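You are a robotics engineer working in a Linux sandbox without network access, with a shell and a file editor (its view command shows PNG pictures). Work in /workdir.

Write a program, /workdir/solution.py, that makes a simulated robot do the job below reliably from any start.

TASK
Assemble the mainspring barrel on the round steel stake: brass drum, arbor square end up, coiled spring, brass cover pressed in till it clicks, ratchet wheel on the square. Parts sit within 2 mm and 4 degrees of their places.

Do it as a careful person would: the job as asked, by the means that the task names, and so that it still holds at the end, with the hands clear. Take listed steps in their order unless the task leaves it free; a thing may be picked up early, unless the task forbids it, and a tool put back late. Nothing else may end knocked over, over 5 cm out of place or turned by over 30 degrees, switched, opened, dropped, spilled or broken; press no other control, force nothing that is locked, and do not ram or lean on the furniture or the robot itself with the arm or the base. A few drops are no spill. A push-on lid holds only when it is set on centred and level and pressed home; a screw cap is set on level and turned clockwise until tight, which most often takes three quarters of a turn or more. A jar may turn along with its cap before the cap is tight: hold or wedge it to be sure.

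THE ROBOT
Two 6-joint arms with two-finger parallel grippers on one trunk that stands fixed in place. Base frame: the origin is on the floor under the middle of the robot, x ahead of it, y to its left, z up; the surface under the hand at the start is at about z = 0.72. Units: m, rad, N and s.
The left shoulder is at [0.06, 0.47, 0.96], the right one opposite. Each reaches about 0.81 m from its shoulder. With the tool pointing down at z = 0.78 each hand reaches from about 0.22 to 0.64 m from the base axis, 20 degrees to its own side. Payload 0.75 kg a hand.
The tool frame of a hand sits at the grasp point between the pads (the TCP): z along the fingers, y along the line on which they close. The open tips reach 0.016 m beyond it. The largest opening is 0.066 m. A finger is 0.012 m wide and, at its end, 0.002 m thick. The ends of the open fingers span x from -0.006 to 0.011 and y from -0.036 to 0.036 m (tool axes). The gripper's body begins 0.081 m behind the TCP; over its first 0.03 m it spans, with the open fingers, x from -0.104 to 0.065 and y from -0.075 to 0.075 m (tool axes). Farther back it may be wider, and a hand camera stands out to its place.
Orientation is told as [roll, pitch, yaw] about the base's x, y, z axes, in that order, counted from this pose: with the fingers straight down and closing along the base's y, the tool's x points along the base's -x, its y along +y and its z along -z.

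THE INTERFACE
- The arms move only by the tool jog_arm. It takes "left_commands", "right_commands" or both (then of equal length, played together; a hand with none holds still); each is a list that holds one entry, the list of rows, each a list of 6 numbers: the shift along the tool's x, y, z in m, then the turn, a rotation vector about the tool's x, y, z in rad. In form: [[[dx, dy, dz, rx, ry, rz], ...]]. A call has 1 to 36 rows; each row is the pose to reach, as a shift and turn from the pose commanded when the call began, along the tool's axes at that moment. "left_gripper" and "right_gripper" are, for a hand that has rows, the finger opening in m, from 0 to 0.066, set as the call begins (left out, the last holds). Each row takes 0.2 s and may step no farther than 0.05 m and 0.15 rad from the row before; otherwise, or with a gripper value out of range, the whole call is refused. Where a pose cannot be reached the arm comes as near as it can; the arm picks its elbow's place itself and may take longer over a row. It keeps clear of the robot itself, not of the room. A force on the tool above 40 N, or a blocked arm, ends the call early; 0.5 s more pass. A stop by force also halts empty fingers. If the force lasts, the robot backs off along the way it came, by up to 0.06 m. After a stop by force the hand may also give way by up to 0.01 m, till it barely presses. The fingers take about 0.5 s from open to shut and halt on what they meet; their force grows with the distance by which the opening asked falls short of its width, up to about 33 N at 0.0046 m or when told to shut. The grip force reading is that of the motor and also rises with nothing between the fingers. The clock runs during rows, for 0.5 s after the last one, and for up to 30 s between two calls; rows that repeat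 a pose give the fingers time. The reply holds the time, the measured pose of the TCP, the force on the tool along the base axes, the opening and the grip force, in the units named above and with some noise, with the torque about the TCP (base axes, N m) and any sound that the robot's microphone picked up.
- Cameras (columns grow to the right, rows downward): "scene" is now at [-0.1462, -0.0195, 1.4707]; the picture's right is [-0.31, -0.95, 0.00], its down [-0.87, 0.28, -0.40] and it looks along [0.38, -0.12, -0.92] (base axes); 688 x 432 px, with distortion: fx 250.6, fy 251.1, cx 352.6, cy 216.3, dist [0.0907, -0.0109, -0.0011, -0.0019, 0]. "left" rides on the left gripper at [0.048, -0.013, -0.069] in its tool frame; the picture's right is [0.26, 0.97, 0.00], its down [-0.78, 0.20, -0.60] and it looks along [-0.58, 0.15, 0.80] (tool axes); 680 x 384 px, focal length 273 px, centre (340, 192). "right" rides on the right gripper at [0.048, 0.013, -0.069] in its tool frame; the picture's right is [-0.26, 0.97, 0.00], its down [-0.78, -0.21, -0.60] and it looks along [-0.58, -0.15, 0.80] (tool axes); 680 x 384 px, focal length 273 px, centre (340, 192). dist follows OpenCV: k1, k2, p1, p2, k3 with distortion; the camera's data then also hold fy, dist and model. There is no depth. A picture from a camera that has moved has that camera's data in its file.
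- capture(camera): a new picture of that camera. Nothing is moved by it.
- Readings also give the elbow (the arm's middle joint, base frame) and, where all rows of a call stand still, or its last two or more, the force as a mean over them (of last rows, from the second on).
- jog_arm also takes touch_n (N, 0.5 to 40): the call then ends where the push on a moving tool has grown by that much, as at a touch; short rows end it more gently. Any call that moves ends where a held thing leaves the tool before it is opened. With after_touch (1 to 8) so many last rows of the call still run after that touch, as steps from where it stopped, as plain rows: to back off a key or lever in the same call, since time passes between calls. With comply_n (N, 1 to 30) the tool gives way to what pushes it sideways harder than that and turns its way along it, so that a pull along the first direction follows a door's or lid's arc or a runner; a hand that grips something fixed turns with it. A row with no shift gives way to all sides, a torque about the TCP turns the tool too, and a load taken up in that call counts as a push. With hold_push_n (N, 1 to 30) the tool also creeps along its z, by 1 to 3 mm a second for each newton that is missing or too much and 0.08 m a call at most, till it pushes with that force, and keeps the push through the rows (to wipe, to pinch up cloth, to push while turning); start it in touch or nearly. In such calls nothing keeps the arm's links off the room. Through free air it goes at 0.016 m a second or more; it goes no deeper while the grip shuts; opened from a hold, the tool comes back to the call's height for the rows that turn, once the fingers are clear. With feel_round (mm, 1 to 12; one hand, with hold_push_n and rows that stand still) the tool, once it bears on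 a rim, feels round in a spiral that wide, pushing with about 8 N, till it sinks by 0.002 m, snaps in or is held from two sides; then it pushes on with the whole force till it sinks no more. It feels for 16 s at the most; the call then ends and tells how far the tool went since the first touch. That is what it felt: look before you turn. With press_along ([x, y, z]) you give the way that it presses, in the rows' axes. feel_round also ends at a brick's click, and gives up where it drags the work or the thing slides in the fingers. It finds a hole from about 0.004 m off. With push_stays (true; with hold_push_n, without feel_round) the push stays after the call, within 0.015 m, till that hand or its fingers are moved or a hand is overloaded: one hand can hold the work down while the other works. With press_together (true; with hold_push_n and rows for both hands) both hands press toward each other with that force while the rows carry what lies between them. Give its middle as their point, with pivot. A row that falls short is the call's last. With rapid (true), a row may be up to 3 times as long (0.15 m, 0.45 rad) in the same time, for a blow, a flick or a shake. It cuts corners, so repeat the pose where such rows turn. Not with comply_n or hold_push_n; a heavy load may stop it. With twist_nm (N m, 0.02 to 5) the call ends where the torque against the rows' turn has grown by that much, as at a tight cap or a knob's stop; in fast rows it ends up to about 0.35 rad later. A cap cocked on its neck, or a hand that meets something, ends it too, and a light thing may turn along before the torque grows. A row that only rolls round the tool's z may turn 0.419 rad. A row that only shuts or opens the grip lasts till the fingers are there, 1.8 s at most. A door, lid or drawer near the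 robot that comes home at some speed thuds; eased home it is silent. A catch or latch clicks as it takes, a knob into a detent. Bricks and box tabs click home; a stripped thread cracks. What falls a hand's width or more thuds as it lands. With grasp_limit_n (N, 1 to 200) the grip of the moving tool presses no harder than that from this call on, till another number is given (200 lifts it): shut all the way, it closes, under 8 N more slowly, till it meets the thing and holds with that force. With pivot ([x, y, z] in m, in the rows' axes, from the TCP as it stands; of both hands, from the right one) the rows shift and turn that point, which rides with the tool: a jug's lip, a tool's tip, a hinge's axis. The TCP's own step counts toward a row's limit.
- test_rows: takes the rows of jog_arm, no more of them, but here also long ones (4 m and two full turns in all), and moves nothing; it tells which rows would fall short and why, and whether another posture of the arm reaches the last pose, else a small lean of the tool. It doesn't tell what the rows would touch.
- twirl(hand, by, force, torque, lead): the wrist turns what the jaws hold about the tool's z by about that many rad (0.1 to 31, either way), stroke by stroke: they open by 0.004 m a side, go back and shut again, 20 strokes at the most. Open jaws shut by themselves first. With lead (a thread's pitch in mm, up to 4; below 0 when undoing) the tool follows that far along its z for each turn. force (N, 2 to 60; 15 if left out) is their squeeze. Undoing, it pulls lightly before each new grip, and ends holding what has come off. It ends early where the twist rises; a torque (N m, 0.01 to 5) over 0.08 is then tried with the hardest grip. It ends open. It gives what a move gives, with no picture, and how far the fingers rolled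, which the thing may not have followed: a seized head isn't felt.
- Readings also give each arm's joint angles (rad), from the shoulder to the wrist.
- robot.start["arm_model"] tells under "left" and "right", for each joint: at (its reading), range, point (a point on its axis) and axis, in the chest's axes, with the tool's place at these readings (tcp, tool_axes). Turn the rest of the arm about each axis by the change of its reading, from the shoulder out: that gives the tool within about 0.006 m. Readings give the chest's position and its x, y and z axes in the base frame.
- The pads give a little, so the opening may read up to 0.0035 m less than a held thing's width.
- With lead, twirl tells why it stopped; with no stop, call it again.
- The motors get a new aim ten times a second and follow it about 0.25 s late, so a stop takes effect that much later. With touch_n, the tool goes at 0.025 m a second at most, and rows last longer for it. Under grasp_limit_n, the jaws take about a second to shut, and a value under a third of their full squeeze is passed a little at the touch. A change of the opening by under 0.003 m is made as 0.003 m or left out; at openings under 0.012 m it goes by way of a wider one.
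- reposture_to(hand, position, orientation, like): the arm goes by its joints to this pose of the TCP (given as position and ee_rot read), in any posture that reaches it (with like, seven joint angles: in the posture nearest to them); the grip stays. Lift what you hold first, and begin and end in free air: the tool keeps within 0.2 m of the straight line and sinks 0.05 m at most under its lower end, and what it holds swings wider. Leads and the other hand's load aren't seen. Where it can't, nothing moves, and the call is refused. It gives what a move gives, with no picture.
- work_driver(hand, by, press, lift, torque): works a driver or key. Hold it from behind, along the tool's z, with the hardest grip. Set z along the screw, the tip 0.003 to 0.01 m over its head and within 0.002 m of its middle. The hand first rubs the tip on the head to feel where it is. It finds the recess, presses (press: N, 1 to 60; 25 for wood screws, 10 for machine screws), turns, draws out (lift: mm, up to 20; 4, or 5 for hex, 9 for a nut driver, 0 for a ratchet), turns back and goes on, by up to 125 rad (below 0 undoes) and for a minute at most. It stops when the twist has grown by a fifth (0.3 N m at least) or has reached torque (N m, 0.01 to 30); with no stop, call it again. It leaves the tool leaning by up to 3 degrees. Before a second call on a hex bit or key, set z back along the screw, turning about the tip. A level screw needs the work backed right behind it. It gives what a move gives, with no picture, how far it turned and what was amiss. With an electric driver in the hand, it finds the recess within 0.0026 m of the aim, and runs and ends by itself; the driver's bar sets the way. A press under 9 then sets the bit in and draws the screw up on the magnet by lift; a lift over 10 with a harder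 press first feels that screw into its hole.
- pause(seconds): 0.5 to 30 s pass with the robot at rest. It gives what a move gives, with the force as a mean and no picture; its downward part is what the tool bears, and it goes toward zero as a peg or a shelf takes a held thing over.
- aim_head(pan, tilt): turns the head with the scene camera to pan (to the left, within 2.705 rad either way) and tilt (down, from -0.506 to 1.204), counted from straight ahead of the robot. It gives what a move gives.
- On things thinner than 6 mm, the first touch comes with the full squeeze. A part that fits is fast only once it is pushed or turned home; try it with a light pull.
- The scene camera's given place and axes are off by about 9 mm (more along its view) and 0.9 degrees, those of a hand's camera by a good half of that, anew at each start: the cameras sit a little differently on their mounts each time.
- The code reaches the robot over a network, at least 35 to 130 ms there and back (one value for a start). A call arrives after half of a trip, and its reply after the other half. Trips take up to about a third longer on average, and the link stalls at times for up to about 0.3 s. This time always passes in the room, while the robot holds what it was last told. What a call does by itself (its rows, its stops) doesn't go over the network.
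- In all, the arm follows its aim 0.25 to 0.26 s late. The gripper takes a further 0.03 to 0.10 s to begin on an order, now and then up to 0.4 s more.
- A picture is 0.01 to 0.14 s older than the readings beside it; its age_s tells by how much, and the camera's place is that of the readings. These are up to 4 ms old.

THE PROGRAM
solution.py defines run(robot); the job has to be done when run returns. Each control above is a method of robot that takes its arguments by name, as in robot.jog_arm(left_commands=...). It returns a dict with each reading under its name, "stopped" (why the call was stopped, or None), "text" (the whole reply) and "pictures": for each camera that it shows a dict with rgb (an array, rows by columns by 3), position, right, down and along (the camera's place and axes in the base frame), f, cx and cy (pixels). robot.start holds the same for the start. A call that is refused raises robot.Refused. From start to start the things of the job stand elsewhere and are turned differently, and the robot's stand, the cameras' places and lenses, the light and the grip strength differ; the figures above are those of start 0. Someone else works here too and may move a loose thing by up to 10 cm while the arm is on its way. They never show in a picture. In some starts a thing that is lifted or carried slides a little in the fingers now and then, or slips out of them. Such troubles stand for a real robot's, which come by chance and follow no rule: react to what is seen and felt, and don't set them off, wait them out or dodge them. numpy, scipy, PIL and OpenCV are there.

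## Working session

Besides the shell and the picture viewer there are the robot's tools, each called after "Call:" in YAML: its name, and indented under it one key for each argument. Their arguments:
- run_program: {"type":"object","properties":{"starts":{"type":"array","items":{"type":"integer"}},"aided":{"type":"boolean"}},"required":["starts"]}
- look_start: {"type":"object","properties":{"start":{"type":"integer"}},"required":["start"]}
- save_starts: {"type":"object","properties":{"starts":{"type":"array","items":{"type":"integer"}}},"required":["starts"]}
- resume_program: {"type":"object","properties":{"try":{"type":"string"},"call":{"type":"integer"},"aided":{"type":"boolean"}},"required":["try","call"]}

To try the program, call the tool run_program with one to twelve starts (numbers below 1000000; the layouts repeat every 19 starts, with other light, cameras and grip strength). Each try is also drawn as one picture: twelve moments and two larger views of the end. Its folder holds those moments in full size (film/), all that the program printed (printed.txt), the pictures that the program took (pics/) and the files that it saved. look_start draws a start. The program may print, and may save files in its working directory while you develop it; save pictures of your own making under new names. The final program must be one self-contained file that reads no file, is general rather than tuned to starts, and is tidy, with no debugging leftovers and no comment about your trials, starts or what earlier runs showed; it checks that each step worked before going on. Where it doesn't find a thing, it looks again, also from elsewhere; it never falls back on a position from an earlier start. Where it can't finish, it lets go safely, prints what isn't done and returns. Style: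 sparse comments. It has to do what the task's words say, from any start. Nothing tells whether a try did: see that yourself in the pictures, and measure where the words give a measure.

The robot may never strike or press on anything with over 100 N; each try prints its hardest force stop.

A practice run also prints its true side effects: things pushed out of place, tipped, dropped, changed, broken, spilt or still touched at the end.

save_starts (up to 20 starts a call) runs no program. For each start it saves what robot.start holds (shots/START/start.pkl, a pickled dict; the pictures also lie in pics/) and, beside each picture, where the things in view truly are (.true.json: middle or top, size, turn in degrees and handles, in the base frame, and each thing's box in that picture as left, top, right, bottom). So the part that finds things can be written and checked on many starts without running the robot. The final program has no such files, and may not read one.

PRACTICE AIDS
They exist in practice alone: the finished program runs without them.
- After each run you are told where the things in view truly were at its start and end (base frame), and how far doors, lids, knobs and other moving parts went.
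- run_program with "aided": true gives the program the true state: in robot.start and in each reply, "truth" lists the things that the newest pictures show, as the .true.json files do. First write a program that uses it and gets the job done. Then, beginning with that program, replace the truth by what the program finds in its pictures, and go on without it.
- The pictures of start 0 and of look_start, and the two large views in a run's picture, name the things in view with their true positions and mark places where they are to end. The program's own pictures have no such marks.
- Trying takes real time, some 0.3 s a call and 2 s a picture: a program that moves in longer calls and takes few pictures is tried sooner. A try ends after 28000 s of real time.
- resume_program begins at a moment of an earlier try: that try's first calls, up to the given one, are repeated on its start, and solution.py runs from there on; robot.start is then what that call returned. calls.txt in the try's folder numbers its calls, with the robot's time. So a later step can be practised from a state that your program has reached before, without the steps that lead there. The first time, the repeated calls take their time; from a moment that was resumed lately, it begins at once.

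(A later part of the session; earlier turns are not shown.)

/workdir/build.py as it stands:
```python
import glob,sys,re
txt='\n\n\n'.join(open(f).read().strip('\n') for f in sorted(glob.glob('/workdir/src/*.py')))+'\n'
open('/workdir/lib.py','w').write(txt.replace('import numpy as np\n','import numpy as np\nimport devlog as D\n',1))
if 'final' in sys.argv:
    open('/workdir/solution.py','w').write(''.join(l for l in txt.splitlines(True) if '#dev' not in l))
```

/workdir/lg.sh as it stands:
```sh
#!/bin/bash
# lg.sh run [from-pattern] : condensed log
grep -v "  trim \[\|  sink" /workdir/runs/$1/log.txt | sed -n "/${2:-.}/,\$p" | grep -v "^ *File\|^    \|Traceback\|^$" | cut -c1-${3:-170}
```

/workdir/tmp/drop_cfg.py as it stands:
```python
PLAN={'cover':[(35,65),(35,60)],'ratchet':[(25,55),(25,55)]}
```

```bash
cd /workdir; cat src/a_base.py src/c_kin.py src/d_arm.py src/e_hand.py src/f_plan.py src/z_run.py
```

```text
"""Assembles the mainspring barrel on the stake. Lengths are in mm, angles in rad."""
import contextlib
import copy
from collections import namedtuple

import cv2
import numpy as np

UP = np.array([0.0, 0.0, 1.0])
NOTHING = np.empty((0, 3))
YAWS = np.arange(48) * np.pi / 24
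TOOL_DOWN = np.diag([-1.0, 1.0, -1.0])


class Trouble(Exception):
    """A step did not work."""


class Misfit(Trouble):
    """The part has to be taken hold of anew."""


class Lost(Trouble):
    def __init__(self, name):
        super().__init__(f"the {name} was not found")
        self.name = name


def unit(v):
    return v / np.linalg.norm(v, axis=-1, keepdims=True)


def rot(w):
    return cv2.Rodrigues(np.asarray(w, float))[0]


def rotvec(R):
    w = np.array([R[2, 1] - R[1, 2], R[0, 2] - R[2, 0], R[1, 0] - R[0, 1]]) / 2
    s, c = np.linalg.norm(w), (np.trace(R) - 1) / 2
    if s < 1e-4 and c < 0:
        return cv2.Rodrigues(np.ascontiguousarray(R))[0].ravel()
    return w * np.arctan2(s, c) / max(s, 1e-12)


def proper(R):
    u, _, v = np.linalg.svd(R)
    return u @ v


def pose(R=None, p=(0, 0, 0)):
    T = np.eye(4)
    T[:3, :3] = np.eye(3) if R is None else R
    T[:3, 3] = p
    return T


def inv(T):
    return pose(T[:3, :3].T, -T[:3, :3].T @ T[:3, 3])


def apply(T, P):
    return np.asarray(P, float) @ T[:3, :3].T + T[:3, 3]


def lifted(z):
    return pose(p=(0, 0, z))


def spun(angle):
    return pose(rot(UP * angle))


def shifted(T, d):
    return pose(T[:3, :3], T[:3, 3] + d)


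def swing(a, b):
    """The smallest turn that takes direction a to direction b."""
    w = np.cross(a, b)
    s = np.linalg.norm(w)
    return rot(w * np.arctan2(s, a @ b) / max(s, 1e-12))


def angle_between(a, b):
    return np.arctan2(np.linalg.norm(np.cross(a, b)), a @ b)


def wrap(a, period=2 * np.pi):
    return (a + period / 2) % period - period / 2


def from_rpy(e):
    return rot([0, 0, e[2]]) @ rot([0, e[1], 0]) @ rot([e[0], 0, 0]) @ TOOL_DOWN


def to_rpy(R):
    M = R @ TOOL_DOWN
    return [np.arctan2(M[2, 1], M[2, 2]), -np.arcsin(np.clip(M[2, 0], -1, 1)), np.arctan2(M[1, 0], M[0, 0])]


def heading(T):
    return np.arctan2(T[1, 0], T[0, 0])


def upright(T):
    return T[2, 2] > np.cos(0.25)


def apart(a, b):
    return np.hypot(a[0] - b[0], a[1] - b[1])


def best(scored):
    return max(scored, key=lambda entry: entry[0])
class Chain:
    """Kinematics of one arm from the robot's own model."""

    JOINTS = [0, 1, 3, 4, 5, 6]

    def __init__(self, start, side):
        model = start["arm_model"][side]
        chest = pose(proper(np.array(start["chest axes"]).T), 1000 * np.array(start["chest position"]))
        self.at = np.array(model["at"])[self.JOINTS]
        self.range = np.array(model["range"])[self.JOINTS]
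        self.point = apply(chest, 1000 * np.array(model["point"])[self.JOINTS])
        self.axis = unit(np.array(model["axis"])[self.JOINTS]) @ chest[:3, :3].T
        self.tool = chest @ pose(proper(np.array(model["tool_axes"]).T), 1000 * np.array(model["tcp"]))
        self.shoulder, elbow, wrist = self.point[[1, 2, 4]]
        self.links = np.linalg.norm(elbow - self.shoulder), np.linalg.norm(wrist - elbow)
        self.wrist_in_tool = apply(inv(self.tool), wrist)

    def forward(self, q):
        """The tool's pose and its Jacobian."""
        R, t, axes, points = np.eye(3), np.zeros(3), [], []
        for a, p, d in zip(self.axis, self.point, q - self.at):
            axes.append(R @ a)
            points.append(R @ p + t)
            M = rot(a * d)
            R, t = R @ M, R @ (p - M @ p) + t
        T = pose(R, t) @ self.tool
        axes = np.array(axes)
        return T, np.vstack([np.cross(axes, T[:3, 3] - points).T, axes.T])

    def polish(self, T, q):
        q = np.array(q, float)
        for _ in range(8):
            now, J = self.forward(q)
            e = np.r_[T[:3, 3] - now[:3, 3], 200 * rotvec(T[:3, :3] @ now[:3, :3].T)]
            if np.abs(e).max() < 1e-3:
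                break
            J[3:] *= 200
            q += np.clip(np.linalg.solve(J.T @ J + 0.01 * np.eye(6), J.T @ e), -0.2, 0.2)
        return q

    def inverse(self, T):
        """Joints for a pose, elbow up and wrist bent down; None where there are none."""
        def turn(axis, a, b):
            a, b = a - axis * (a @ axis), b - axis * (b @ axis)
            return np.arctan2(np.cross(a, b) @ axis, a @ b)

        (upper, fore), ax = self.links, self.axis
        want = apply(T, self.wrist_in_tool) - self.shoulder
        span = np.linalg.norm(want)
        if not 120 < span < upper + fore - 1:
            return None
        elbow, wrist = self.point[2] - self.shoulder, self.point[4] - self.shoulder
        bend = np.arccos((span ** 2 - upper ** 2 - fore ** 2) / (2 * upper * fore))
        now = turn(ax[2], elbow, wrist - elbow)
        d2 = np.sign(now) * bend - now
        d0 = turn(ax[0], wrist, want)
        d1 = turn(ax[1], elbow + rot(ax[2] * d2) @ (wrist - elbow), rot(-ax[0] * d0) @ want)
        M = (rot(ax[0] * d0) @ rot(ax[1] * d1) @ rot(ax[2] * d2)).T @ T[:3, :3] @ self.tool[:3, :3].T
        now = turn(ax[4], ax[3], ax[5])
        d4 = np.sign(now) * angle_between(ax[3], M @ ax[5]) - now
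        d3 = turn(ax[3], rot(ax[4] * d4) @ ax[5], M @ ax[5])
        d5 = turn(ax[5], ax[4], (rot(ax[3] * d3) @ rot(ax[4] * d4)).T @ M @ ax[4])
        q = self.polish(T, wrap(self.at + [d0, d1, d2, d3, d4, d5]))
        inside = (q > self.range[:, 0] + 0.03) & (q < self.range[:, 1] - 0.03)
        return q if inside.all() else None
TIPS = pose(TOOL_DOWN, (2.2, 0, 16))
# Friction keeps each joint this far from its aim: while its angle grows, and while it shrinks.
LAGS = 0.001 * np.array([[-1.5, 4, 1, -4, -2, -4], [1.5, 40, 13, 1, 3, 3]])
JOINT_STIFFNESS = 1000 * np.array([150, 265, 227, 20, 37, 10])


class Arm:
    """One arm, steered by its joints. Its frame lies between the finger tips, z up along the hand, x away from the camera."""

    def __init__(self, robot, side):
        self.robot, self.side = robot, side
        self.chain = Chain(robot.start, side)
        self.sag = np.eye(4)
        self.astray, self.snapped = True, False
        self.learned = np.zeros((2, 6))
        self.read(robot.start)
        self.aim, self.sags = self.q.copy(), [(self.q, self.sag)]

    def read(self, reply):
        self.tool = pose(from_rpy(reply[self.side + "_ee_rot"]), 1000 * np.array(reply[self.side + "_position"]))
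        self.q = self.chain.polish(self.tool, np.array(reply[self.side + "_joint angles"])[Chain.JOINTS])
        self.width = 1000 * reply[self.side + "_gripper_width"]
        self.reply = reply  #dev

    @property
    def frame(self):
        return self.tool @ TIPS @ self.sag

    def tool_for(self, frame):
        return frame @ inv(TIPS @ self.sag)

    def joints_for(self, frame):
        return self.chain.inverse(self.tool_for(frame))

    def lags(self, q):
        reach = apart(apply(self.chain.forward(q)[0], self.chain.wrist_in_tool), self.chain.shoulder)
        return LAGS + self.learned + np.outer([2e-5, 6.8e-5], np.eye(6)[1]) * (reach - 450)

    def rows(self, aims):
        back = inv(self.chain.forward(self.aim)[0])
        rows, turn = [], np.zeros(3)
        for q in aims:
            step = back @ self.chain.forward(q)[0]
            w = rotvec(step[:3, :3])
            turn = w if np.linalg.norm(w - turn) < np.pi else w - 2 * np.pi * unit(w)
            rows.append(np.r_[step[:3, 3] / 1000, turn].tolist())
        return {self.side + "_commands": [rows]}

    def send(self, aims, grip=None, **options):
        if grip is not None:
            options[self.side + "_gripper"] = float(np.clip(grip, 0, 66)) / 1000
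        short = []
        for a, b in zip([self.aim, *aims], aims):
            S = inv(self.chain.forward(a)[0]) @ self.chain.forward(b)[0]
            count = 1 + int(max(np.linalg.norm(S[:3, 3]) / 42, np.linalg.norm(rotvec(S[:3, :3])) / 0.13))
            short += list(np.linspace(a, b, count + 1)[1:])
        for i in range(0, len(short), 36):
            before = self.q, self.aim  #dev
            reply = self.robot.jog_arm(**self.rows(short[i:i + 36]), **options)
            self.read(reply)
            self.aim = short[i:i + 36][-1]
            D.MOVES.append((self.side, len(self.robot.log), *before, np.array(short[i:i + 36]), self.q))  #dev
            self.snapped |= "snap" in reply["text"] or "click" in reply["text"]
            if D.extra(reply): D.log("TOLD", D.extra(reply))  #dev
            if reply["stopped"] or "out of reach" in reply["text"]:
                self.aim, self.astray = self.q, True
                raise Trouble(f"the {self.side} arm stopped short: {reply['stopped'] or 'out of reach'}")

    def resync(self):
        """Where the commanded pose is not known, rises a little to one that is."""
        inward = unit((self.chain.shoulder - self.tool[:3, 3]) * [1, 1, 0])
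        for T in (shifted(self.tool, 15 * UP + back * inward) for back in (0, 15, 40)):
            if self.astray:
                with contextlib.suppress(self.robot.Refused):
                    self.read(self.robot.reposture_to(
                        hand=self.side, position=(T[:3, 3] / 1000).tolist(), orientation=to_rpy(T[:3, :3])))
                    self.aim, self.astray = self.chain.polish(T, self.q), False

    def set_grip(self, width, rows=4):
        self.send([self.aim] * rows, width)

    def relax(self):
        self.send([self.q - self.lags(self.q).mean(0)] * 2)

    def line(self, frame, step):
        """Joints along the straight way to a pose."""
        start, goal = self.tool @ TIPS, self.tool_for(frame) @ TIPS
        shift, turn = goal[:3, 3] - start[:3, 3], rotvec(goal[:3, :3] @ start[:3, :3].T)
        count = int(np.ceil(max(np.linalg.norm(shift) / step, np.linalg.norm(turn) / 0.06, 0.1)))
        path = [self.q]
        for s in np.arange(1, count + 1) / count:
            path.append(self.chain.polish(pose(rot(turn * s) @ start[:3, :3], start[:3, 3] + shift * s) @ inv(TIPS), path[-1]))
        return path[1:]

    def follow(self, path, grip=None, learn=True):
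        """Takes the joints along a path, aiming ahead of each by what its friction holds back."""
        anchor, aim, aims = self.q, self.aim, []
        way, run = np.zeros(6), np.zeros(6)
        for q in path:
            moves = np.abs(q - anchor) > [0.0004, 0.002, 0.001, 0.0015, 0.0015, 0.005]
            way = np.where(moves, np.sign(q - anchor), way)
            run = run * (run * way > 0) + moves * (q - anchor)
            anchor = np.where(moves, q, anchor)
            aim = np.where(way == 0, aim, q - np.where(way > 0, *self.lags(q)))
            aims.append(aim)
        self.send(aims + [aim], grip)
        if learn:
            self.learned += 0.25 * np.array([run > 0.015, run < -0.015]) * np.clip(self.q - path[-1], -0.006, 0.006)

    def glide(self, frame, step=12.0, grip=None):
        self.follow(self.line(frame, step), grip)

    def levers(self, point):
        """How a point of the hand moves and turns with each joint."""
        T, J = self.chain.forward(self.q)
        return np.vstack([J[:3] + np.cross(J[3:].T, apply(self.frame, point) - T[:3, 3]).T, J[3:]])

    def lean_on(self, force, point):
        """The change of aim that adds this force at a point of the hand."""
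        return self.levers(point)[:3].T @ force / JOINT_STIFFNESS

    def sink(self, frame, point=(0, 0, 0), give=5.5):
        """Takes a point of the hand down to its place in a pose, the elbow still. Tells whether it got there unhindered."""
        goal, now = apply(frame, point), apply(self.frame, point)
        z, stalls = now[2], 0
        while now[2] > goal[2] + 1.2 and stalls < 3:
            z = max(goal[2], min(z, now[2]) - 3.6, now[2] - give)
            miss = np.r_[goal[:2] - now[:2], z - now[2], 40 * rotvec(frame[:3, :3] @ self.frame[:3, :3].T)]
            step = np.linalg.lstsq(self.levers(point) * np.outer([1, 1, 1, 40, 40, 40], [1, 1, 0, 1, 1, 1]), miss, rcond=None)[0]
            step[1] = max(step[1], 0.0025)
            self.follow([self.q + step * s for s in (0.33, 0.67, 1)], learn=False)
            before, now = now, apply(self.frame, point)
            stalls = stalls + 1 if before[2] - now[2] < 0.7 else 0
            D.log("  sink", now - goal, "lag", 1000 * (self.q - self.aim))  #dev
        return stalls < 3

    def sidestep(self, goal, point):
        """The steps of two joints that bring a point of the hand over a place."""
        J, step = self.levers(point)[:2], np.zeros(6)
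        pair = [0, max((3, 4), key=lambda j: abs(np.linalg.det(J[:, [0, j]])))]
        step[pair] = np.linalg.solve(J[:, pair], (goal - apply(self.frame, point))[:2])
        return step

    def trim(self, floor, point, within):
        """Brings a point of the hand straight over a place by the readings."""
        push = np.zeros(6)
        for _ in range(6):
            now, J = apply(self.frame, point), self.levers(point)[:3]
            D.log("  trim", now - floor, "lag", 1000 * (self.q - self.aim))  #dev
            step = self.sidestep(floor, point)
            if now[2] + J[2] @ step < floor[2]:
                step[1] = (floor[2] + 2 - now[2] - J[2] @ step) / J[2, 1]
            elif apart(floor, now) < within:
                return
            step *= np.abs(step) * np.linalg.norm(J, axis=0) > 0.5 * within
            push *= np.sign(push) == np.sign(step)
            before = self.q
            self.send([np.where(step == 0, self.aim, self.q + step + push - np.where(step > 0, *self.lags(self.q)))] * 2)
            stuck = (self.q - before) * np.sign(step) < 0.4 * np.abs(step)
            push = stuck * (push + np.sign(step) * [0.001, 0.004, 0, 0.002, 0.0025, 0])
        D.log("  trim end", apply(self.frame, point) - floor)  #dev

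    def stir(self, goal, point, force):
        """Bears down lightly and wobbles a point of the hand about a place."""
        lags = self.lags(self.q)
        middle = self.q + self.sidestep(goal, point) - lags.mean(0)
        middle[1] = self.q[1] - lags[0, 1] + self.lean_on(-4 * UP, point)[1]
        sizes = [min(force, 0.4 * i, 0.6 * (34 - i)) for i in range(35)]
        self.send([middle + self.lean_on(rot(UP * 0.6 * i)[0] * size, point) * [1, 0, 0, 1, 1, 0] for i, size in enumerate(sizes)])

    def reaches(self, frames):
        aims = [self.joints_for(frame) for frame in frames]
        if any(q is None for q in aims):
            return False
        aims = [*np.linspace(self.aim, aims[0], 7)[1:], *aims[1:]]
        return "fall short" not in self.robot.test_rows(**self.rows(aims))["text"]

    def travel(self, frame, grip=None):
        """Swings to a pose by the joints, over the way's lower end."""
        goal = self.joints_for(frame)
        if goal is not None:
            self.sag = best((-np.linalg.norm(q - goal), sag) for q, sag in self.sags[::-1])[1]
            goal = self.joints_for(frame)
        if goal is None:
            raise Trouble("a pose is out of reach")
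        floor = min(self.frame[2, 3], frame[2, 3])
        arch = min(15, 0.15 * apart(self.frame[:3, 3], frame[:3, 3]))
        path, last = [], self.tool
        fine = int(np.abs(goal - self.q).max() / 0.015) + 2
        for i in range(1, fine + 1):
            q = self.q + (goal - self.q) * i / fine
            T = self.chain.forward(q)[0]
            T = shifted(T, UP * max(0.0, floor + arch * min(1, 4 * i / fine, 4 - 4 * i / fine) - (T @ TIPS)[2, 3]))
            gentle = min(1.0, 0.4 + 0.3 * len(path), 0.3 + 0.06 * (fine - i))
            if i == fine or np.linalg.norm(T[:3, 3] - last[:3, 3]) > 18 * gentle \
                    or np.linalg.norm(rotvec(T[:3, :3].T @ last[:3, :3])) > 0.085 * gentle:
                path.append(self.chain.polish(T, q))
                last = T
        self.follow(path, grip)
class Hand(Arm):
    """An arm with its camera, and the part that it holds."""

    def __init__(self, robot, side):
        super().__init__(robot, side)
        picture = robot.start["pictures"][side]
        camera = pose(proper(np.c_[picture["right"], picture["down"], picture["along"]]), 1000 * np.array(picture["position"]))
        self.nominal = self.tips = inv(camera) @ self.tool @ TIPS
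        self.outward = 1 if side == "left" else -1
        self.cargo = self.held = None

    @property
    def camera(self):
        return self.frame @ inv(self.tips)

    def picture(self):
        return View(self.robot.capture(camera=self.side)["pictures"][self.side])

    def park(self):
        aside = pose(rot([0, 0.3, 0]), (400, 520 * self.outward, 1000))
        if np.linalg.norm((aside - self.frame)[:3, 3]) > 40:
            self.travel(aside)

    def get_ready(self):
        shots = [(View(self.robot.start["pictures"][self.side]), 1000 * self.robot.start[self.side + "_gripper_width"])]
        self.resync()
        self.park()
        for opening in (40, 66):
            self.set_grip(opening)
            shots.append((self.picture(), self.width))
        self.calibrate(shots)

    def calibrate(self, shots):
        """Finds where the finger tips are in the camera's frame, from pictures and their openings."""
        prior = Prior(self.nominal, 8, 8, 0.006, 0.006)
        shots = [(view, finger_tips(width)) for view, width in shots]
        tries = [view.fit(shape, T, prior, (4, 3, 2, 1.4, 1, 0.7, 0.5, 0.4))
                 for view, shape in shots for T in view.candidates(shape, self.nominal, 22, 14, count=2)]
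        score, self.tips = best([(0.0, self.nominal)] + [(np.mean([view.score(shape, T) for view, shape in shots]), T) for T in tries])
        D.log("calibrated", self.side, score, (inv(self.nominal) @ self.tips)[:3, 3])  #dev

    def look(self):
        """A picture without the fingers."""
        view = self.picture()
        fingers = [np.vstack([finger_corners(self.width, side, back) for back in (0, 62)]) for side in (-1, 1)]
        rest = view.without(view.hull(apply(self.tips, fingers[0])) | view.hull(apply(self.tips, fingers[1])))
        if self.cargo == "arbor" and self.width > 5.7:
            rest.free |= view.free & view.hull(apply(self.tips @ self.held, np.vstack([circle(4.5, 45), circle(5.5, 58)])))
        return rest

    def level(self, T):
        """Corrects the readings by a thing that stands upright at this pose in the camera's frame."""
        self.sag = self.sag @ pose(swing((inv(self.tips) @ T)[:3, 2], self.frame[2, :3]))
        self.sags = [(q, sag) for q, sag in self.sags if np.linalg.norm(q - self.q) > 0.3] + [(self.q, self.sag)]

    def holds(self):
        return self.cargo is not None and self.width > 3

    def grip(self, name, place):
        self.relax()
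        self.set_grip(0, 6)
        held = inv(self.frame) @ place
        self.cargo, self.held = name, shifted(held, [0, -apply(held, UP * PARTS[name].grasp)[1], 0])
        D.log("gripped", self.width, inv(held)[:3, 3], self.reply[self.side + "_finger_force"])  #dev
        if abs(self.width - PARTS[name].width) > 3.5:
            self.let_go()
            raise Lost(name)

    def let_go(self, gap=14):
        """Opens the fingers. Where they wedge in a recess, they come out of it first."""
        opening = min(66, max(self.width, PARTS[self.cargo].width) + gap)
        self.set_grip(opening)
        for _ in range(4):
            D.log("opened", self.width - opening)  #dev
            if self.width < opening - 1.0:
                self.set_grip(self.width - 3.2)
                self.inch_up(self.lowest() + 1.5)
                self.set_grip(opening)
        self.cargo = self.held = None

    def lowest(self):
        return apply(self.frame, square(1, 0) * [4.9, self.width / 2 + 1.85, 0])[:, 2].min()

    def inch_up(self, z):
        """Aims ever higher till the fingers' lowest corner is at this height."""
        for lead in np.arange(1, 12, 1.5):
            if self.lowest() < z:
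                self.glide(shifted(self.frame, UP * (z - self.lowest() + lead)), 1.5)
                D.log("inch", self.lowest() - z)  #dev

    def rise(self, z):
        """Straight up, slowly at first, till the tips or what they hold are at this height."""
        for most, step in ((18, 3), (np.inf, 10)):
            short = z - (self.frame @ self.held if self.cargo else self.frame)[2, 3]
            if short > 3:
                self.glide(shifted(self.frame, UP * min(short, most)), step)

    def look_past_cargo(self):
        """Finds how the part sits in the fingers now, and returns the rest of the picture."""
        if self.cargo == "arbor":
            # The opening tells to which of its steps the fingers have slid.
            slid = (49 if self.width < 5.7 else 30 if self.width < 10 else 0) - inv(self.held)[2, 3]
            if slid > 5:
                self.held = self.held @ lifted(-slid) @ spun(-heading(self.held) * (self.width < 5.7))
        view = self.look()
        if self.cargo is None:
            return view
        shape = SHAPES[self.cargo]
        fit, T = recognise(view, self.cargo, shape, self.tips @ self.held, 4, 4, 0.015 if self.cargo == "spring" else 0.04)
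        D.log("held", self.cargo, fit, inv(inv(self.tips) @ T)[:3, 3], "tilt", np.degrees(np.arcsin((inv(self.tips) @ T)[:2, 2])), "spin", np.degrees(heading(inv(self.tips) @ T)), "w", self.width)  #dev
        if fit < 0.8 or not self.holds():
            raise Trouble(f"the {self.cargo} does not sit well in the fingers")
        self.held = inv(self.tips) @ T
        if PARTS[self.cargo].top - inv(self.held)[2, 3] < {"spring": 1.5, "arbor": 17}.get(self.cargo, 3):
            raise Misfit(f"the {self.cargo} has slid to the very tips of the fingers")
        return view.without(view.silhouette(shape, T) | view.hull(apply(T, SAW)) * (self.cargo == "ratchet"))
CLEAR = 92.0


def planned_hold(hand, name, *places):
    """How to hold a part for work at these places: near the tips' low corner, leaning so that the camera is over it."""
    far = max(apart(hand.chain.shoulder, T[:3, 3]) for T in places)
    lean = np.interp(far, (610, 690), (0.45, 0.62))
    return inv(pose(rot([0, lean, 0]), (23.5 if name == "toppled arbor" else -2.5, 0, PARTS[name].grasp)))


def stance(yaw, point, held):
    """The hand's pose that has a part, held like this, upright at a point."""
    R = swing(held[:3, 2], UP)
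    R = rot(UP * (yaw - heading(R))) @ R
    return pose(R, point - R @ held[:3, 3])


def strain(q):
    """How badly a posture suits fine work: stretched, near a joint's end, or with a wrist that can flop."""
    excess = [0.9 - q[2], 0.8 - q[4], q[4] - 1.9, abs(q[5]) - 2.5, abs(q[3]) - 1.0, 0.25 - abs(q[3])]
    return np.sum((np.maximum(excess, 0) * [6, 4, 5, 6, 2, 2]) ** 2)


def clearance(frame, opening, obstacles):
    """How near the fingers and the gripper's body come to the points."""
    x, y, z = apply(inv(frame), obstacles).T
    fingers = np.max([np.abs(x) - 5 - 0.35 * z, np.abs(y) - opening / 2 - 2 - 0.42 * z, opening / 2 - np.abs(y), -z], 0)
    body = np.max([97 - z, x - 106, -63 - x, np.abs(y) - 75], 0)
    return np.minimum(fingers, body).min(initial=99)


def effort(hand, frames, obstacles, opening):
    """The cost of work at these poses. The last of them is the lowest."""
    joints = [hand.joints_for(frame) for frame in frames]
    if any(q is None for q in joints) or np.ptp(joints, axis=0).max() > 2:
        return np.inf
    crowding = (max(0.0, 20 - clearance(frames[-1], opening, obstacles)) / 5) ** 2
    return max(strain(q) for q in joints) + 0.05 * np.abs(joints[0] - hand.q).sum() + crowding
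def run(robot):
    job = Job(robot)
    try:
        job.assemble()
    except (Trouble, robot.Refused) as trouble:
        print(f"Not done: {', '.join(name for name in ORDER if name not in job.done)}, because {trouble}.")
        job.give_up()
    else:
        print("The barrel is assembled.")
```

```bash
cd /workdir; ./lg.sh 038_start131 "===== cover" 150 | grep -v "seat \|^.*lag" | head -90
```

```text
146 ===== cover
147 yaw left 4.32 cost 0.09 [1.1 0.7 1.7 -0.3 1.1 -0.6]
149 refind cover 2.18 False d [13.7 4.6 -0.7] sag [3.0 3.2 -1.0] at [300.2 153.3 719.3]
150 yaw left 4.32 cost -0.99 [1.1 0.7 1.6 -0.3 1.1 -0.7]
152 refind cover 2.06 False d [-0.9 -1.6 -0.5] sag [2.6 2.5 -1.2] at [299.2 151.7 718.8]
154 refind cover 2.10 False d [-0.4 -0.2 0.4] sag [2.8 2.1 -1.1] at [298.9 151.5 719.2]
162 grasp miss [0.6 1.5 -0.6]
164 gripped 14.90 [2.9 0.5 5.2] 33.20
167 held cover 2.03 [0.5 1.7 5.0] tilt [-25.6 0.5] spin 110.12 w 14.90
168 yaw left 3.93 cost -0.92 [0.9 1.0 1.0 -0.4 1.3 -1.3]
170 held cover 1.98 [0.6 1.7 5.0] tilt [-25.1 0.4] spin 110.25 w 14.90
170 refind stake 1.82 False d [-0.8 0.7 -0.6] sag [0.8 1.9 -2.0] at [465.6 103.6 716.2]
174 STAGED cover 42.96 -59.56 landed (array([501.,  34., 725.]), 180, 1.0) stake (array([470., 100., 735.]), 0, -90.0)
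174 TROUBLE Trouble('staged')
175 opened 0.50
175 opened 0.50
175 opened 0.50
175 opened 0.50
177 yaw left 1.70 cost 34.94 [0.7 0.9 1.3 0.4 0.7 2.1]
180 refind stake 1.64 False d [6.2 -0.5 5.9] sag [-0.5 -1.2 -2.7] at [471.9 103.1 722.1]
180 refind cover 0.04 False d [17.8 -31.6 8.2] sag [-0.5 -1.2 -2.7] at [503.9 36.2 728.2]
180 refind toppled cover 2.00 False d [17.8 -31.5 0.9] sag [-0.5 -1.2 -2.7] at [503.9 36.3 720.9]
180 TROUBLE Trouble('the cover lies another way up')
182 yaw right 4.45 cost 4.45 [0.8 1.1 0.9 0.5 0.7 2.3]
184 refind stake 1.20 False d [-5.2 -2.5 -6.5] sag [-0.2 0.9 -0.1] at [466.7 100.6 715.6]
184 refind cover 0.03 False d [-5.2 -2.5 3.2] sag [-0.2 0.9 -0.1] at [498.7 33.8 724.1]
184 refind toppled cover 1.77 False d [-5.3 -2.4 -4.9] sag [-0.2 0.9 -0.1] at [498.6 33.8 716.0]
185 yaw right 4.45 cost 2.76 [0.8 1.1 0.9 0.5 0.7 2.3]
187 refind toppled cover 1.83 False d [-0.4 0.8 0.7] sag [-0.2 0.9 -0.1] at [498.2 34.7 716.7]
189 refind toppled cover 1.87 False d [0.0 0.3 0.0] sag [-0.2 0.9 -0.1] at [498.2 35.0 716.7]
196 grasp miss [-1.8 0.3 1.6]
198 gripped 44.20 [1.4 4.5 4.5] 32.20
200 TOLD ['stopped in row 10 (right hand): the held thing left the tool; the commanded pose is now the measured one']
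200 TROUBLE Trouble('the right arm stopped short: stopped in row 10 (right hand): the held thing left the tool; the commanded pose is now the measured
201 opened 0.50
201 opened 0.50
201 opened 0.50
201 opened 0.50
203 yaw right 4.45 cost 3.89 [0.8 1.1 0.9 0.4 0.7 2.3]
205 refind stake 1.24 False d [0.8 0.1 0.5] sag [-0.3 0.9 -0.2] at [467.5 100.7 716.1]
205 refind cover 0.01 False d [32.7 -7.5 4.1] sag [-0.3 0.9 -0.2] at [529.6 26.6 724.1]
205 refind toppled cover 1.77 False d [32.8 -7.5 -4.3] sag [-0.3 0.9 -0.2] at [529.7 26.6 715.7]
206 yaw right 4.06 cost 10.08 [0.8 1.2 0.9 0.1 0.6 2.9]
208 refind stake 1.24 False d [-0.2 0.6 0.5] sag [-0.5 0.4 -0.3] at [467.4 101.3 716.6]
208 refind cover 0.01 False d [-0.3 0.3 8.7] sag [-0.5 0.4 -0.3] at [529.4 26.9 724.4]
208 refind toppled cover 1.79 False d [-0.3 0.3 0.5] sag [-0.5 0.4 -0.3] at [529.4 26.9 716.2]
209 yaw right 3.80 cost 8.46 [0.8 1.2 0.9 -0.2 0.6 -2.8]
210 TOLD ['right hand out of reach, approached as far as the arm can: row 3 (row 3: joint 6 at its end (1 is at the shoulder); short by 0.012 m and 0.
210 TROUBLE Trouble('the right arm stopped short: out of reach')
214 yaw right 4.19 cost 6.73 [0.8 1.1 0.9 0.3 0.5 2.7]
216 refind stake 1.26 False d [-0.3 -0.0 -0.4] sag [-0.5 0.7 -0.3] at [467.1 101.3 716.2]
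216 refind cover 0.07 False d [-0.1 0.2 7.8] sag [-0.5 0.7 -0.3] at [529.3 27.1 724.1]
216 refind toppled cover 1.77 False d [-0.1 0.2 -0.3] sag [-0.5 0.7 -0.3] at [529.3 27.1 716.0]
217 yaw right 4.19 cost 5.84 [0.8 1.1 0.9 0.3 0.5 2.7]
219 refind toppled cover 1.84 False d [-0.8 1.1 0.7] sag [-0.5 0.7 -0.3] at [528.5 28.1 716.7]
221 refind toppled cover 1.82 False d [-0.3 -0.0 0.0] sag [-0.5 0.7 -0.3] at [528.2 28.1 716.7]
228 grasp miss [-2.0 0.5 2.2]
230 gripped 44.10 [2.6 3.6 4.8] 33.20
233 yaw right 5.37 cost 8.70 [0.9 1.1 1.0 2.5 1.9 -2.1]
236 yaw left 1.18 cost 2.65 [0.8 0.4 1.1 0.4 1.4 2.0]
238 refind cover 1.85 False d [8.6 1.4 1.8] sag [-1.1 -3.8 -2.9] at [358.6 41.4 1041.8]
239 yaw left 1.18 cost 1.68 [0.8 0.4 1.1 0.5 1.5 2.0]
241 refind cover 1.74 False d [-1.3 -1.6 -0.6] sag [-0.4 -2.9 -2.6] at [357.3 39.8 1041.2]
243 refind cover 1.71 False d [-0.0 -0.2 -0.5] sag [-0.4 -2.7 -2.6] at [357.2 39.6 1040.7]
249 grasp miss [0.6 -1.8 -5.3]
251 refind cover 1.73 False d [0.1 0.1 -4.7] sag [-0.4 -2.9 -2.6] at [357.3 39.8 1036.0]
259 grasp miss [-0.0 -1.6 -4.3]
261 refind cover 1.72 False d [0.6 0.1 -3.7] sag [-1.1 -2.9 -3.0] at [357.9 39.9 1032.3]
270 grasp miss [-0.4 -0.5 -2.5]
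272 gripped 14.90 [-0.8 -2.4 3.0] 32.90
273 opened 0.10
273 opened 0.10
273 opened 0.10
273 opened 0.10
278 held cover 1.87 [-1.0 -2.1 4.9] tilt [-24.7 0.6] spin -68.70 w 14.90
279 yaw left 1.05 cost 0.24 [0.6 0.9 1.1 0.5 1.2 1.4]
281 held cover 1.94 [-0.8 -2.1 5.0] tilt [-25.2 1.2] spin -69.00 w 14.90
281 refind stake 1.06 False d [0.1 -7.5 -12.5] sag [-4.4 2.9 -4.7] at [467.2 93.8 703.7]
285 STAGED cover 46.68 -86.43 landed (array([467.,  46., 741.]), 51, -180.0) stake (array([470., 100., 735.]), 0, -90.0)
285 TROUBLE Trouble('staged')
286 opened 0.50
286 opened 0.50
286 opened 0.50
286 opened 0.50
288 yaw left 3.93 cost 23.82 [1.0 1.1 0.8 -0.4 1.2 -1.2]
291 refind stake 1.65 False d [0.6 8.0 13.3] sag [1.4 2.5 -1.7] at [467.7 101.9 717.0]
291 refind cover 0.74 False d [-2.8 -0.3 18.0] sag [1.4 2.5 -1.7] at [464.0 47.4 738.0]
291 refind toppled cover 0.45 False d [-3.4 -2.1 17.3] sag [1.4 2.5 -1.7] at [463.4 45.7 737.3]
291 refind cover 0.74 False d [-2.8 -0.3 18.0] sag [1.4 2.5 -1.7] at [464.0 47.4 738.0]
291 refind toppled cover 0.49 False d [154.5 12.3 -12.7] sag [1.4 2.5 -1.7] at [621.3 60.0 707.3]
```

```bash
cd /workdir; ./lg.sh 038_start131 "285 STAGED" 150 | grep -v "seat \|^.*lag\|opened" | grep -v "refind.* 0\.[0-9][0-9] " | head -70; echo; ./lg.sh 038_start136 "===== cover" 170 | grep "TROUBLE\|TOLD\|STAGED\|====" 
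```

```text
285 STAGED cover 46.68 -86.43 landed (array([467.,  46., 741.]), 51, -180.0) stake (array([470., 100., 735.]), 0, -90.0)
285 TROUBLE Trouble('staged')
288 yaw left 3.93 cost 23.82 [1.0 1.1 0.8 -0.4 1.2 -1.2]
291 refind stake 1.65 False d [0.6 8.0 13.3] sag [1.4 2.5 -1.7] at [467.7 101.9 717.0]
291 refind cover 1.75 False d [-2.1 3.5 4.5] sag [1.4 2.5 -1.7] at [464.7 51.2 734.5]
291 TROUBLE Trouble('the cover does not lie free')
292 yaw left 3.67 cost 14.55 [1.0 1.2 0.8 -0.4 1.2 -1.5]
294 refind stake 1.62 False d [-0.3 0.9 -0.5] sag [1.0 2.7 -1.9] at [467.4 102.8 716.5]
294 refind cover 1.74 False d [1.6 10.0 4.4] sag [1.0 2.7 -1.9] at [464.7 52.1 734.4]
294 shove [428.3 33.6 726.0] [476.6 46.6 726.0] [array([[ -0.78,   0.5 ,  -0.37, 435.24],
300 TROUBLE Trouble('the cover does not lie free')
303 yaw left 3.40 cost 26.34 [0.9 1.1 0.9 -0.4 1.0 -1.8]
305 refind stake 1.45 False d [1.4 1.0 -0.6] sag [0.6 3.4 -2.1] at [468.8 103.8 715.8]
305 refind cover 1.73 False d [-13.9 6.4 6.1] sag [0.6 3.4 -2.1] at [484.0 58.7 736.1]
305 shove [450.3 49.7 726.2] [500.3 49.7 726.2] [array([[ -0.86,   0.26,  -0.43, 457.49],
310 TROUBLE Trouble('the cover does not lie free')
313 yaw left 2.23 cost 23.08 [0.7 1.0 1.1 0.1 0.6 2.9]
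316 refind stake 1.68 False d [2.4 0.7 5.5] sag [-1.0 -0.4 -3.0] at [471.2 104.5 721.4]
316 refind cover 2.29 False d [-6.8 9.9 2.2] sag [-1.4 -0.9 -3.2] at [515.6 59.6 722.2]
317 yaw left 2.23 cost 34.86 [0.7 0.9 1.3 0.3 0.5 2.7]
317 TROUBLE Trouble('the cover does not lie free')
318 yaw left 3.53 cost 32.04 [0.9 1.1 0.8 -0.5 1.1 -1.6]
321 refind stake 1.56 False d [-3.1 -1.1 -4.6] sag [0.3 2.9 -2.2] at [468.1 103.4 716.7]
321 refind cover 2.17 False d [-4.2 -1.7 -2.7] sag [-0.3 2.9 -2.5] at [511.4 57.9 717.3]
322 yaw left 3.53 cost 31.60 [0.9 1.2 0.8 -0.4 1.1 -1.7]
322 TROUBLE Trouble('the cover does not lie free')
323 yaw left 3.53 cost 30.31 [0.9 1.2 0.8 -0.4 1.1 -1.7]
325 refind stake 1.53 False d [0.0 0.3 0.2] sag [0.3 2.9 -2.2] at [468.2 103.7 716.9]
325 refind cover 2.19 False d [-1.2 -1.8 -2.0] sag [0.5 1.7 -2.1] at [510.2 56.1 718.0]
326 yaw left 3.40 cost 31.85 [0.9 1.1 0.9 -0.5 1.0 -1.8]
326 shove [479.0 38.1 721.0] [522.3 63.1 721.0] [array([[ -0.84,   0.38,  -0.39, 485.21],
335 TROUBLE Trouble('the cover does not lie free')
338 yaw left 1.44 cost 16.92 [0.6 1.2 0.8 0.5 1.0 1.8]
341 refind stake 1.62 False d [3.6 0.3 8.0] sag [-0.2 -3.0 -2.3] at [471.8 104.0 724.9]
341 refind cover 2.25 False d [-6.2 -8.8 5.5] sag [0.1 -2.6 -2.2] at [535.2 65.3 725.5]
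342 yaw left 2.62 cost 20.40 [0.7 0.9 1.3 -0.3 0.4 -2.7]
345 refind stake 1.55 False d [-2.0 0.9 -5.6] sag [-1.3 0.7 -3.1] at [469.8 104.9 719.3]
345 refind cover 2.26 False d [-2.7 3.0 -4.8] sag [-1.0 -0.4 -2.9] at [532.6 68.3 720.7]
346 yaw left 2.62 cost 18.05 [0.7 0.9 1.3 -0.2 0.5 -2.7]
346 TROUBLE Trouble('the cover does not lie free')
347 yaw left 1.57 cost 24.71 [0.6 1.1 0.9 0.5 0.9 1.9]
350 refind stake 1.57 False d [2.7 -1.9 5.4] sag [-0.2 -2.4 -2.5] at [472.5 103.1 724.7]
350 refind cover 2.27 False d [2.7 -2.7 5.3] sag [0.6 -2.4 -2.1] at [535.3 65.6 725.3]
351 yaw left 1.57 cost 23.59 [0.6 1.1 1.0 0.6 0.9 1.9]
351 shove [535.3 101.6 728.3] [535.3 51.6 728.3] [array([[ -0.01,  -1.  ,   0.03, 535.29],
360 real 608.71

149 ===== cover
229 TOLD ['left hand out of reach, approached as far as the arm can: row 7 (row 7: joint 2 at its end (1 is at the shoulder); short by 0.004 m and 0.017 rad)']
229 TROUBLE Trouble('the left arm stopped short: out of reach')
235 TOLD ['left hand out of reach, approached as far as the arm can: row 8 (row 8: joint 2 at its end (1 is at the shoulder); short by 0.007 m and 0.052 rad)']
235 TROUBLE Trouble('the left arm stopped short: out of reach')
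262 TOLD ['heard: snap']
268 ===== ratchet
329 TROUBLE Misfit('the ratchet has slid to the very tips of the fingers')
375 STAGED ratchet 46.03 -67.74 landed (array([451.,  -6., 726.]), 0, 10.0) stake (array([420., 100., 735.]), 0, -90.0)
375 TROUBLE Trouble('staged')
404 STAGED ratchet 26.99 -145.47 landed (array([372.,  67., 725.]), 180, -123.0) stake (array([420., 100., 735.]), 0, -90.0)
404 TROUBLE Trouble('staged')
408 TROUBLE Trouble('the ratchet lies another way up')
```

```bash
cd /workdir; grep -h "TOLD" runs/03[4-8]_*/log.txt | grep -v "held thing left\|snap\|click" | cut -c1-230 | head -30; cat src/b2_parts.py
```

```text
242 TOLD ['heard: thud']
229 TOLD ['stops so far: 1, the hardest at 40 N', 'stopped in row 10 (left hand): the force on the tool passed its limit at 40 N (the readings are from after the stop); the commanded pose is now the measured one']
231 TOLD ['stops so far: 1, the hardest at 40 N']
232 TOLD ['stops so far: 1, the hardest at 40 N']
233 TOLD ['stops so far: 1, the hardest at 40 N']
235 TOLD ['stops so far: 1, the hardest at 40 N']
238 TOLD ['stops so far: 1, the hardest at 40 N']
240 TOLD ['stops so far: 1, the hardest at 40 N']
242 TOLD ['stops so far: 1, the hardest at 40 N']
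243 TOLD ['stops so far: 1, the hardest at 40 N']
244 TOLD ['stops so far: 1, the hardest at 40 N']
245 TOLD ['stops so far: 1, the hardest at 40 N']
246 TOLD ['stops so far: 1, the hardest at 40 N']
247 TOLD ['stops so far: 1, the hardest at 40 N']
248 TOLD ['stops so far: 1, the hardest at 40 N']
249 TOLD ['stops so far: 1, the hardest at 40 N']
250 TOLD ['stops so far: 1, the hardest at 40 N']
251 TOLD ['stops so far: 1, the hardest at 40 N']
253 TOLD ['stops so far: 1, the hardest at 40 N']
254 TOLD ['stops so far: 1, the hardest at 40 N']
255 TOLD ['stops so far: 1, the hardest at 40 N']
256 TOLD ['stops so far: 1, the hardest at 40 N']
257 TOLD ['stops so far: 1, the hardest at 40 N']
258 TOLD ['stops so far: 1, the hardest at 40 N']
259 TOLD ['stops so far: 1, the hardest at 40 N']
260 TOLD ['stops so far: 1, the hardest at 40 N']
261 TOLD ['stops so far: 1, the hardest at 40 N']
263 TOLD ['stops so far: 1, the hardest at 40 N']
264 TOLD ['stops so far: 1, the hardest at 40 N']
265 TOLD ['stops so far: 1, the hardest at 40 N']
def turned(profile, rings, walls=()):
    """A lathe part. The rings and walls that show are given by their corners in the profile."""
    return Shape([profile[i] for i in rings], [(*profile[i], profile[i + 1][1]) for i in walls], profiles=[profile])


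def prism(half, z0, z1):
    edges = loop(square(half, z0)) + loop(square(half, z1)) + list(zip(square(half, z0), square(half, z1)))
    return Shape(lines=edges, boxes=[(half, z0, z1)])


def finger_corners(width, side, back):
    """Near-outer, near-inner and far-inner edge of a finger, so far back from its tip."""
    return np.array([[-4.9 - 0.21 * back, side * (width / 2 + 1.85 + 0.42 * back), back],
                     [-4.9 - 0.30 * back, side * (width / 2 + 0.094 * back), back],
                     [4.9 + 0.35 * back, side * (width / 2 + 0.094 * back), back]])


def finger_tips(width):
    lines = []
    for side in (-1, 1):
        tip, near, far = (finger_corners(width, side, back) for back in (0, 1, 22))
        lines += [(near[0], far[0]), (near[2], far[2]), (tip[1] + [1, 0, 0], tip[2] - [1, 0, 0])]
    return Shape(lines=lines)


SAW = np.stack([circle(14.5, 3, 24), apply(spun(0.267), circle(17.4, 3, 24))], 1).reshape(-1, 3)
SQUARE_HOLE = Shape(lines=loop(square(2.9, 11)))
TOOTHLESS = {"ratchet": turned([(3.2, 0), (15.5, 0), (15.5, 3), (7.5, 3), (7.5, 11), (3.2, 11)], range(2, 6), [3]),
             "toppled ratchet": Shape([(3.2, 11), (15.8, 11)])}
SHAPES = {
    "stake": turned([(4.4, 5), (0, 5), (0, 0), (40, 0), (40, 28.8), (39, 29.8), (31.6, 29.8), (30.45, 28.8), (30.45, 26), (4.4, 26)],
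                    range(3, 10), [3]),
    "drum": turned([(4.3, 0), (29, 0), (29, 4.7), (26.3, 4.7), (26.3, 23.2), (23.9, 23.2), (23.9, 20), (22, 20), (22, 3.8), (4.8, 3.8)],
                   range(3, 10), [3]),
    "arbor": turned([(0, 0), (4, 0), (4, 12), (7, 12), (7, 26.5), (5.5, 28.5), (4, 28.5), (4, 39.3), (0, 39.3)], range(1, 8), [1, 3, 6])
    + prism(2.65, 39.3, 57),
    "spring": turned([(9.2, 0), (20.2, 0), (20.2, 15), (9.2, 15)], range(4), [1]),
    "cover": turned([(4.05, 0), (23.3, 0), (23.3, 2.6), (8.95, 2.6), (7.9, 3.65), (7.9, 10.7), (4.05, 10.7)], range(1, 7), [4]),
    "ratchet": turned([(0, 0), (14.3, 0), (14.3, 3), (7.5, 3), (7.5, 11), (0, 11)], [3, 4], [3]) + Shape(lines=loop(SAW)) + SQUARE_HOLE,
    "block": prism(30, 0, 22),
}
ARBOR_OVER_BLOCK = Group([(SHAPES["arbor"], np.eye(4))], [(SHAPES["block"], lifted(-10))])
# The pose of a part that has fallen over, on its place.
TOPPLED = {"cover": pose(TOOL_DOWN, UP * 10.7), "ratchet": pose(TOOL_DOWN, UP * 11), "arbor": pose(rot([0, -np.pi / 2, 0]), (28.5, 0, 7))}
SHAPES.update({
    "arbor in block": Group([(SHAPES["arbor"], np.eye(4)), (SHAPES["block"], lifted(-10))]),
    "cover hub": Shape([(7.9, 10.7)]),
    "ratchet hub": Shape([(7.5, 11)]),
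    "toppled cover": turned([(4.05, 8.1), (23.3, 8.1), (23.3, 10.7), (4.05, 10.7)], range(1, 4)),
    "toppled ratchet": Shape(lines=loop(apply(TOPPLED["ratchet"], SAW * [1, 1, 0]))),
    "toppled arbor": Group([(turned([(0, 0), (4, 0), (4, 12), (7, 12), (7, 26.5), (5.5, 28.5), (4, 28.5), (4, 39.3), (3, 39.3), (3, 57), (0, 57)],
                                    (1, 3, 4, 7, 9), (1, 3, 6, 8)), TOPPLED["arbor"])]),
})

RIM, SPRING_RELEASE = 49.2, 42.8
# Over the table: a part's foot when seated, and where it enters. Over its foot: its top and the finger tips. Its width there.
Part = namedtuple("Part", "seat entry top grasp width")
PARTS = {
    "drum": Part(26.0, 29.8, 23.2, 11.5, 52.6),
    "arbor": Part(17.7, 29.7, 57.0, 23.0, 13.0),
    "spring": Part(29.7, RIM, 15.0, 10.0, 41.2),
    "cover": Part(46.1, 74.7, 10.7, 5.0, 14.5),
    "ratchet": Part(57.0, 74.7, 11.0, 5.3, 13.5),
    "toppled cover": Part(None, None, 10.7, 2.5, 46.0),
    "toppled ratchet": Part(None, None, 11.0, 2.5, 31.5),
    "toppled arbor": Part(None, None, 14.0, 2.5, 6.7),
}
ORDER = ("drum", "arbor", "spring", "cover", "ratchet")
KEYED = ("arbor", "ratchet", "toppled arbor", "toppled ratchet")
HUBBED = ("cover", "ratchet")
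LEANS = np.vstack([circle(0.35, 0, 8), circle(0.7, 0, 14), circle(1.0, 0, 18)])
```

```bash
cd /workdir; rm -rf tmp/src_038; cp -r src tmp/src_038; python3 build.py; cp tmp/sol_dev.py solution.py; cat tmp/sol_dev.py; python3 -c "import solution" && echo ok
```

```text
import sys; sys.path.insert(0,'/workdir')
import lib, devlog
def run(robot):
    devlog.wrap_run(robot, lib.run)
ok
```

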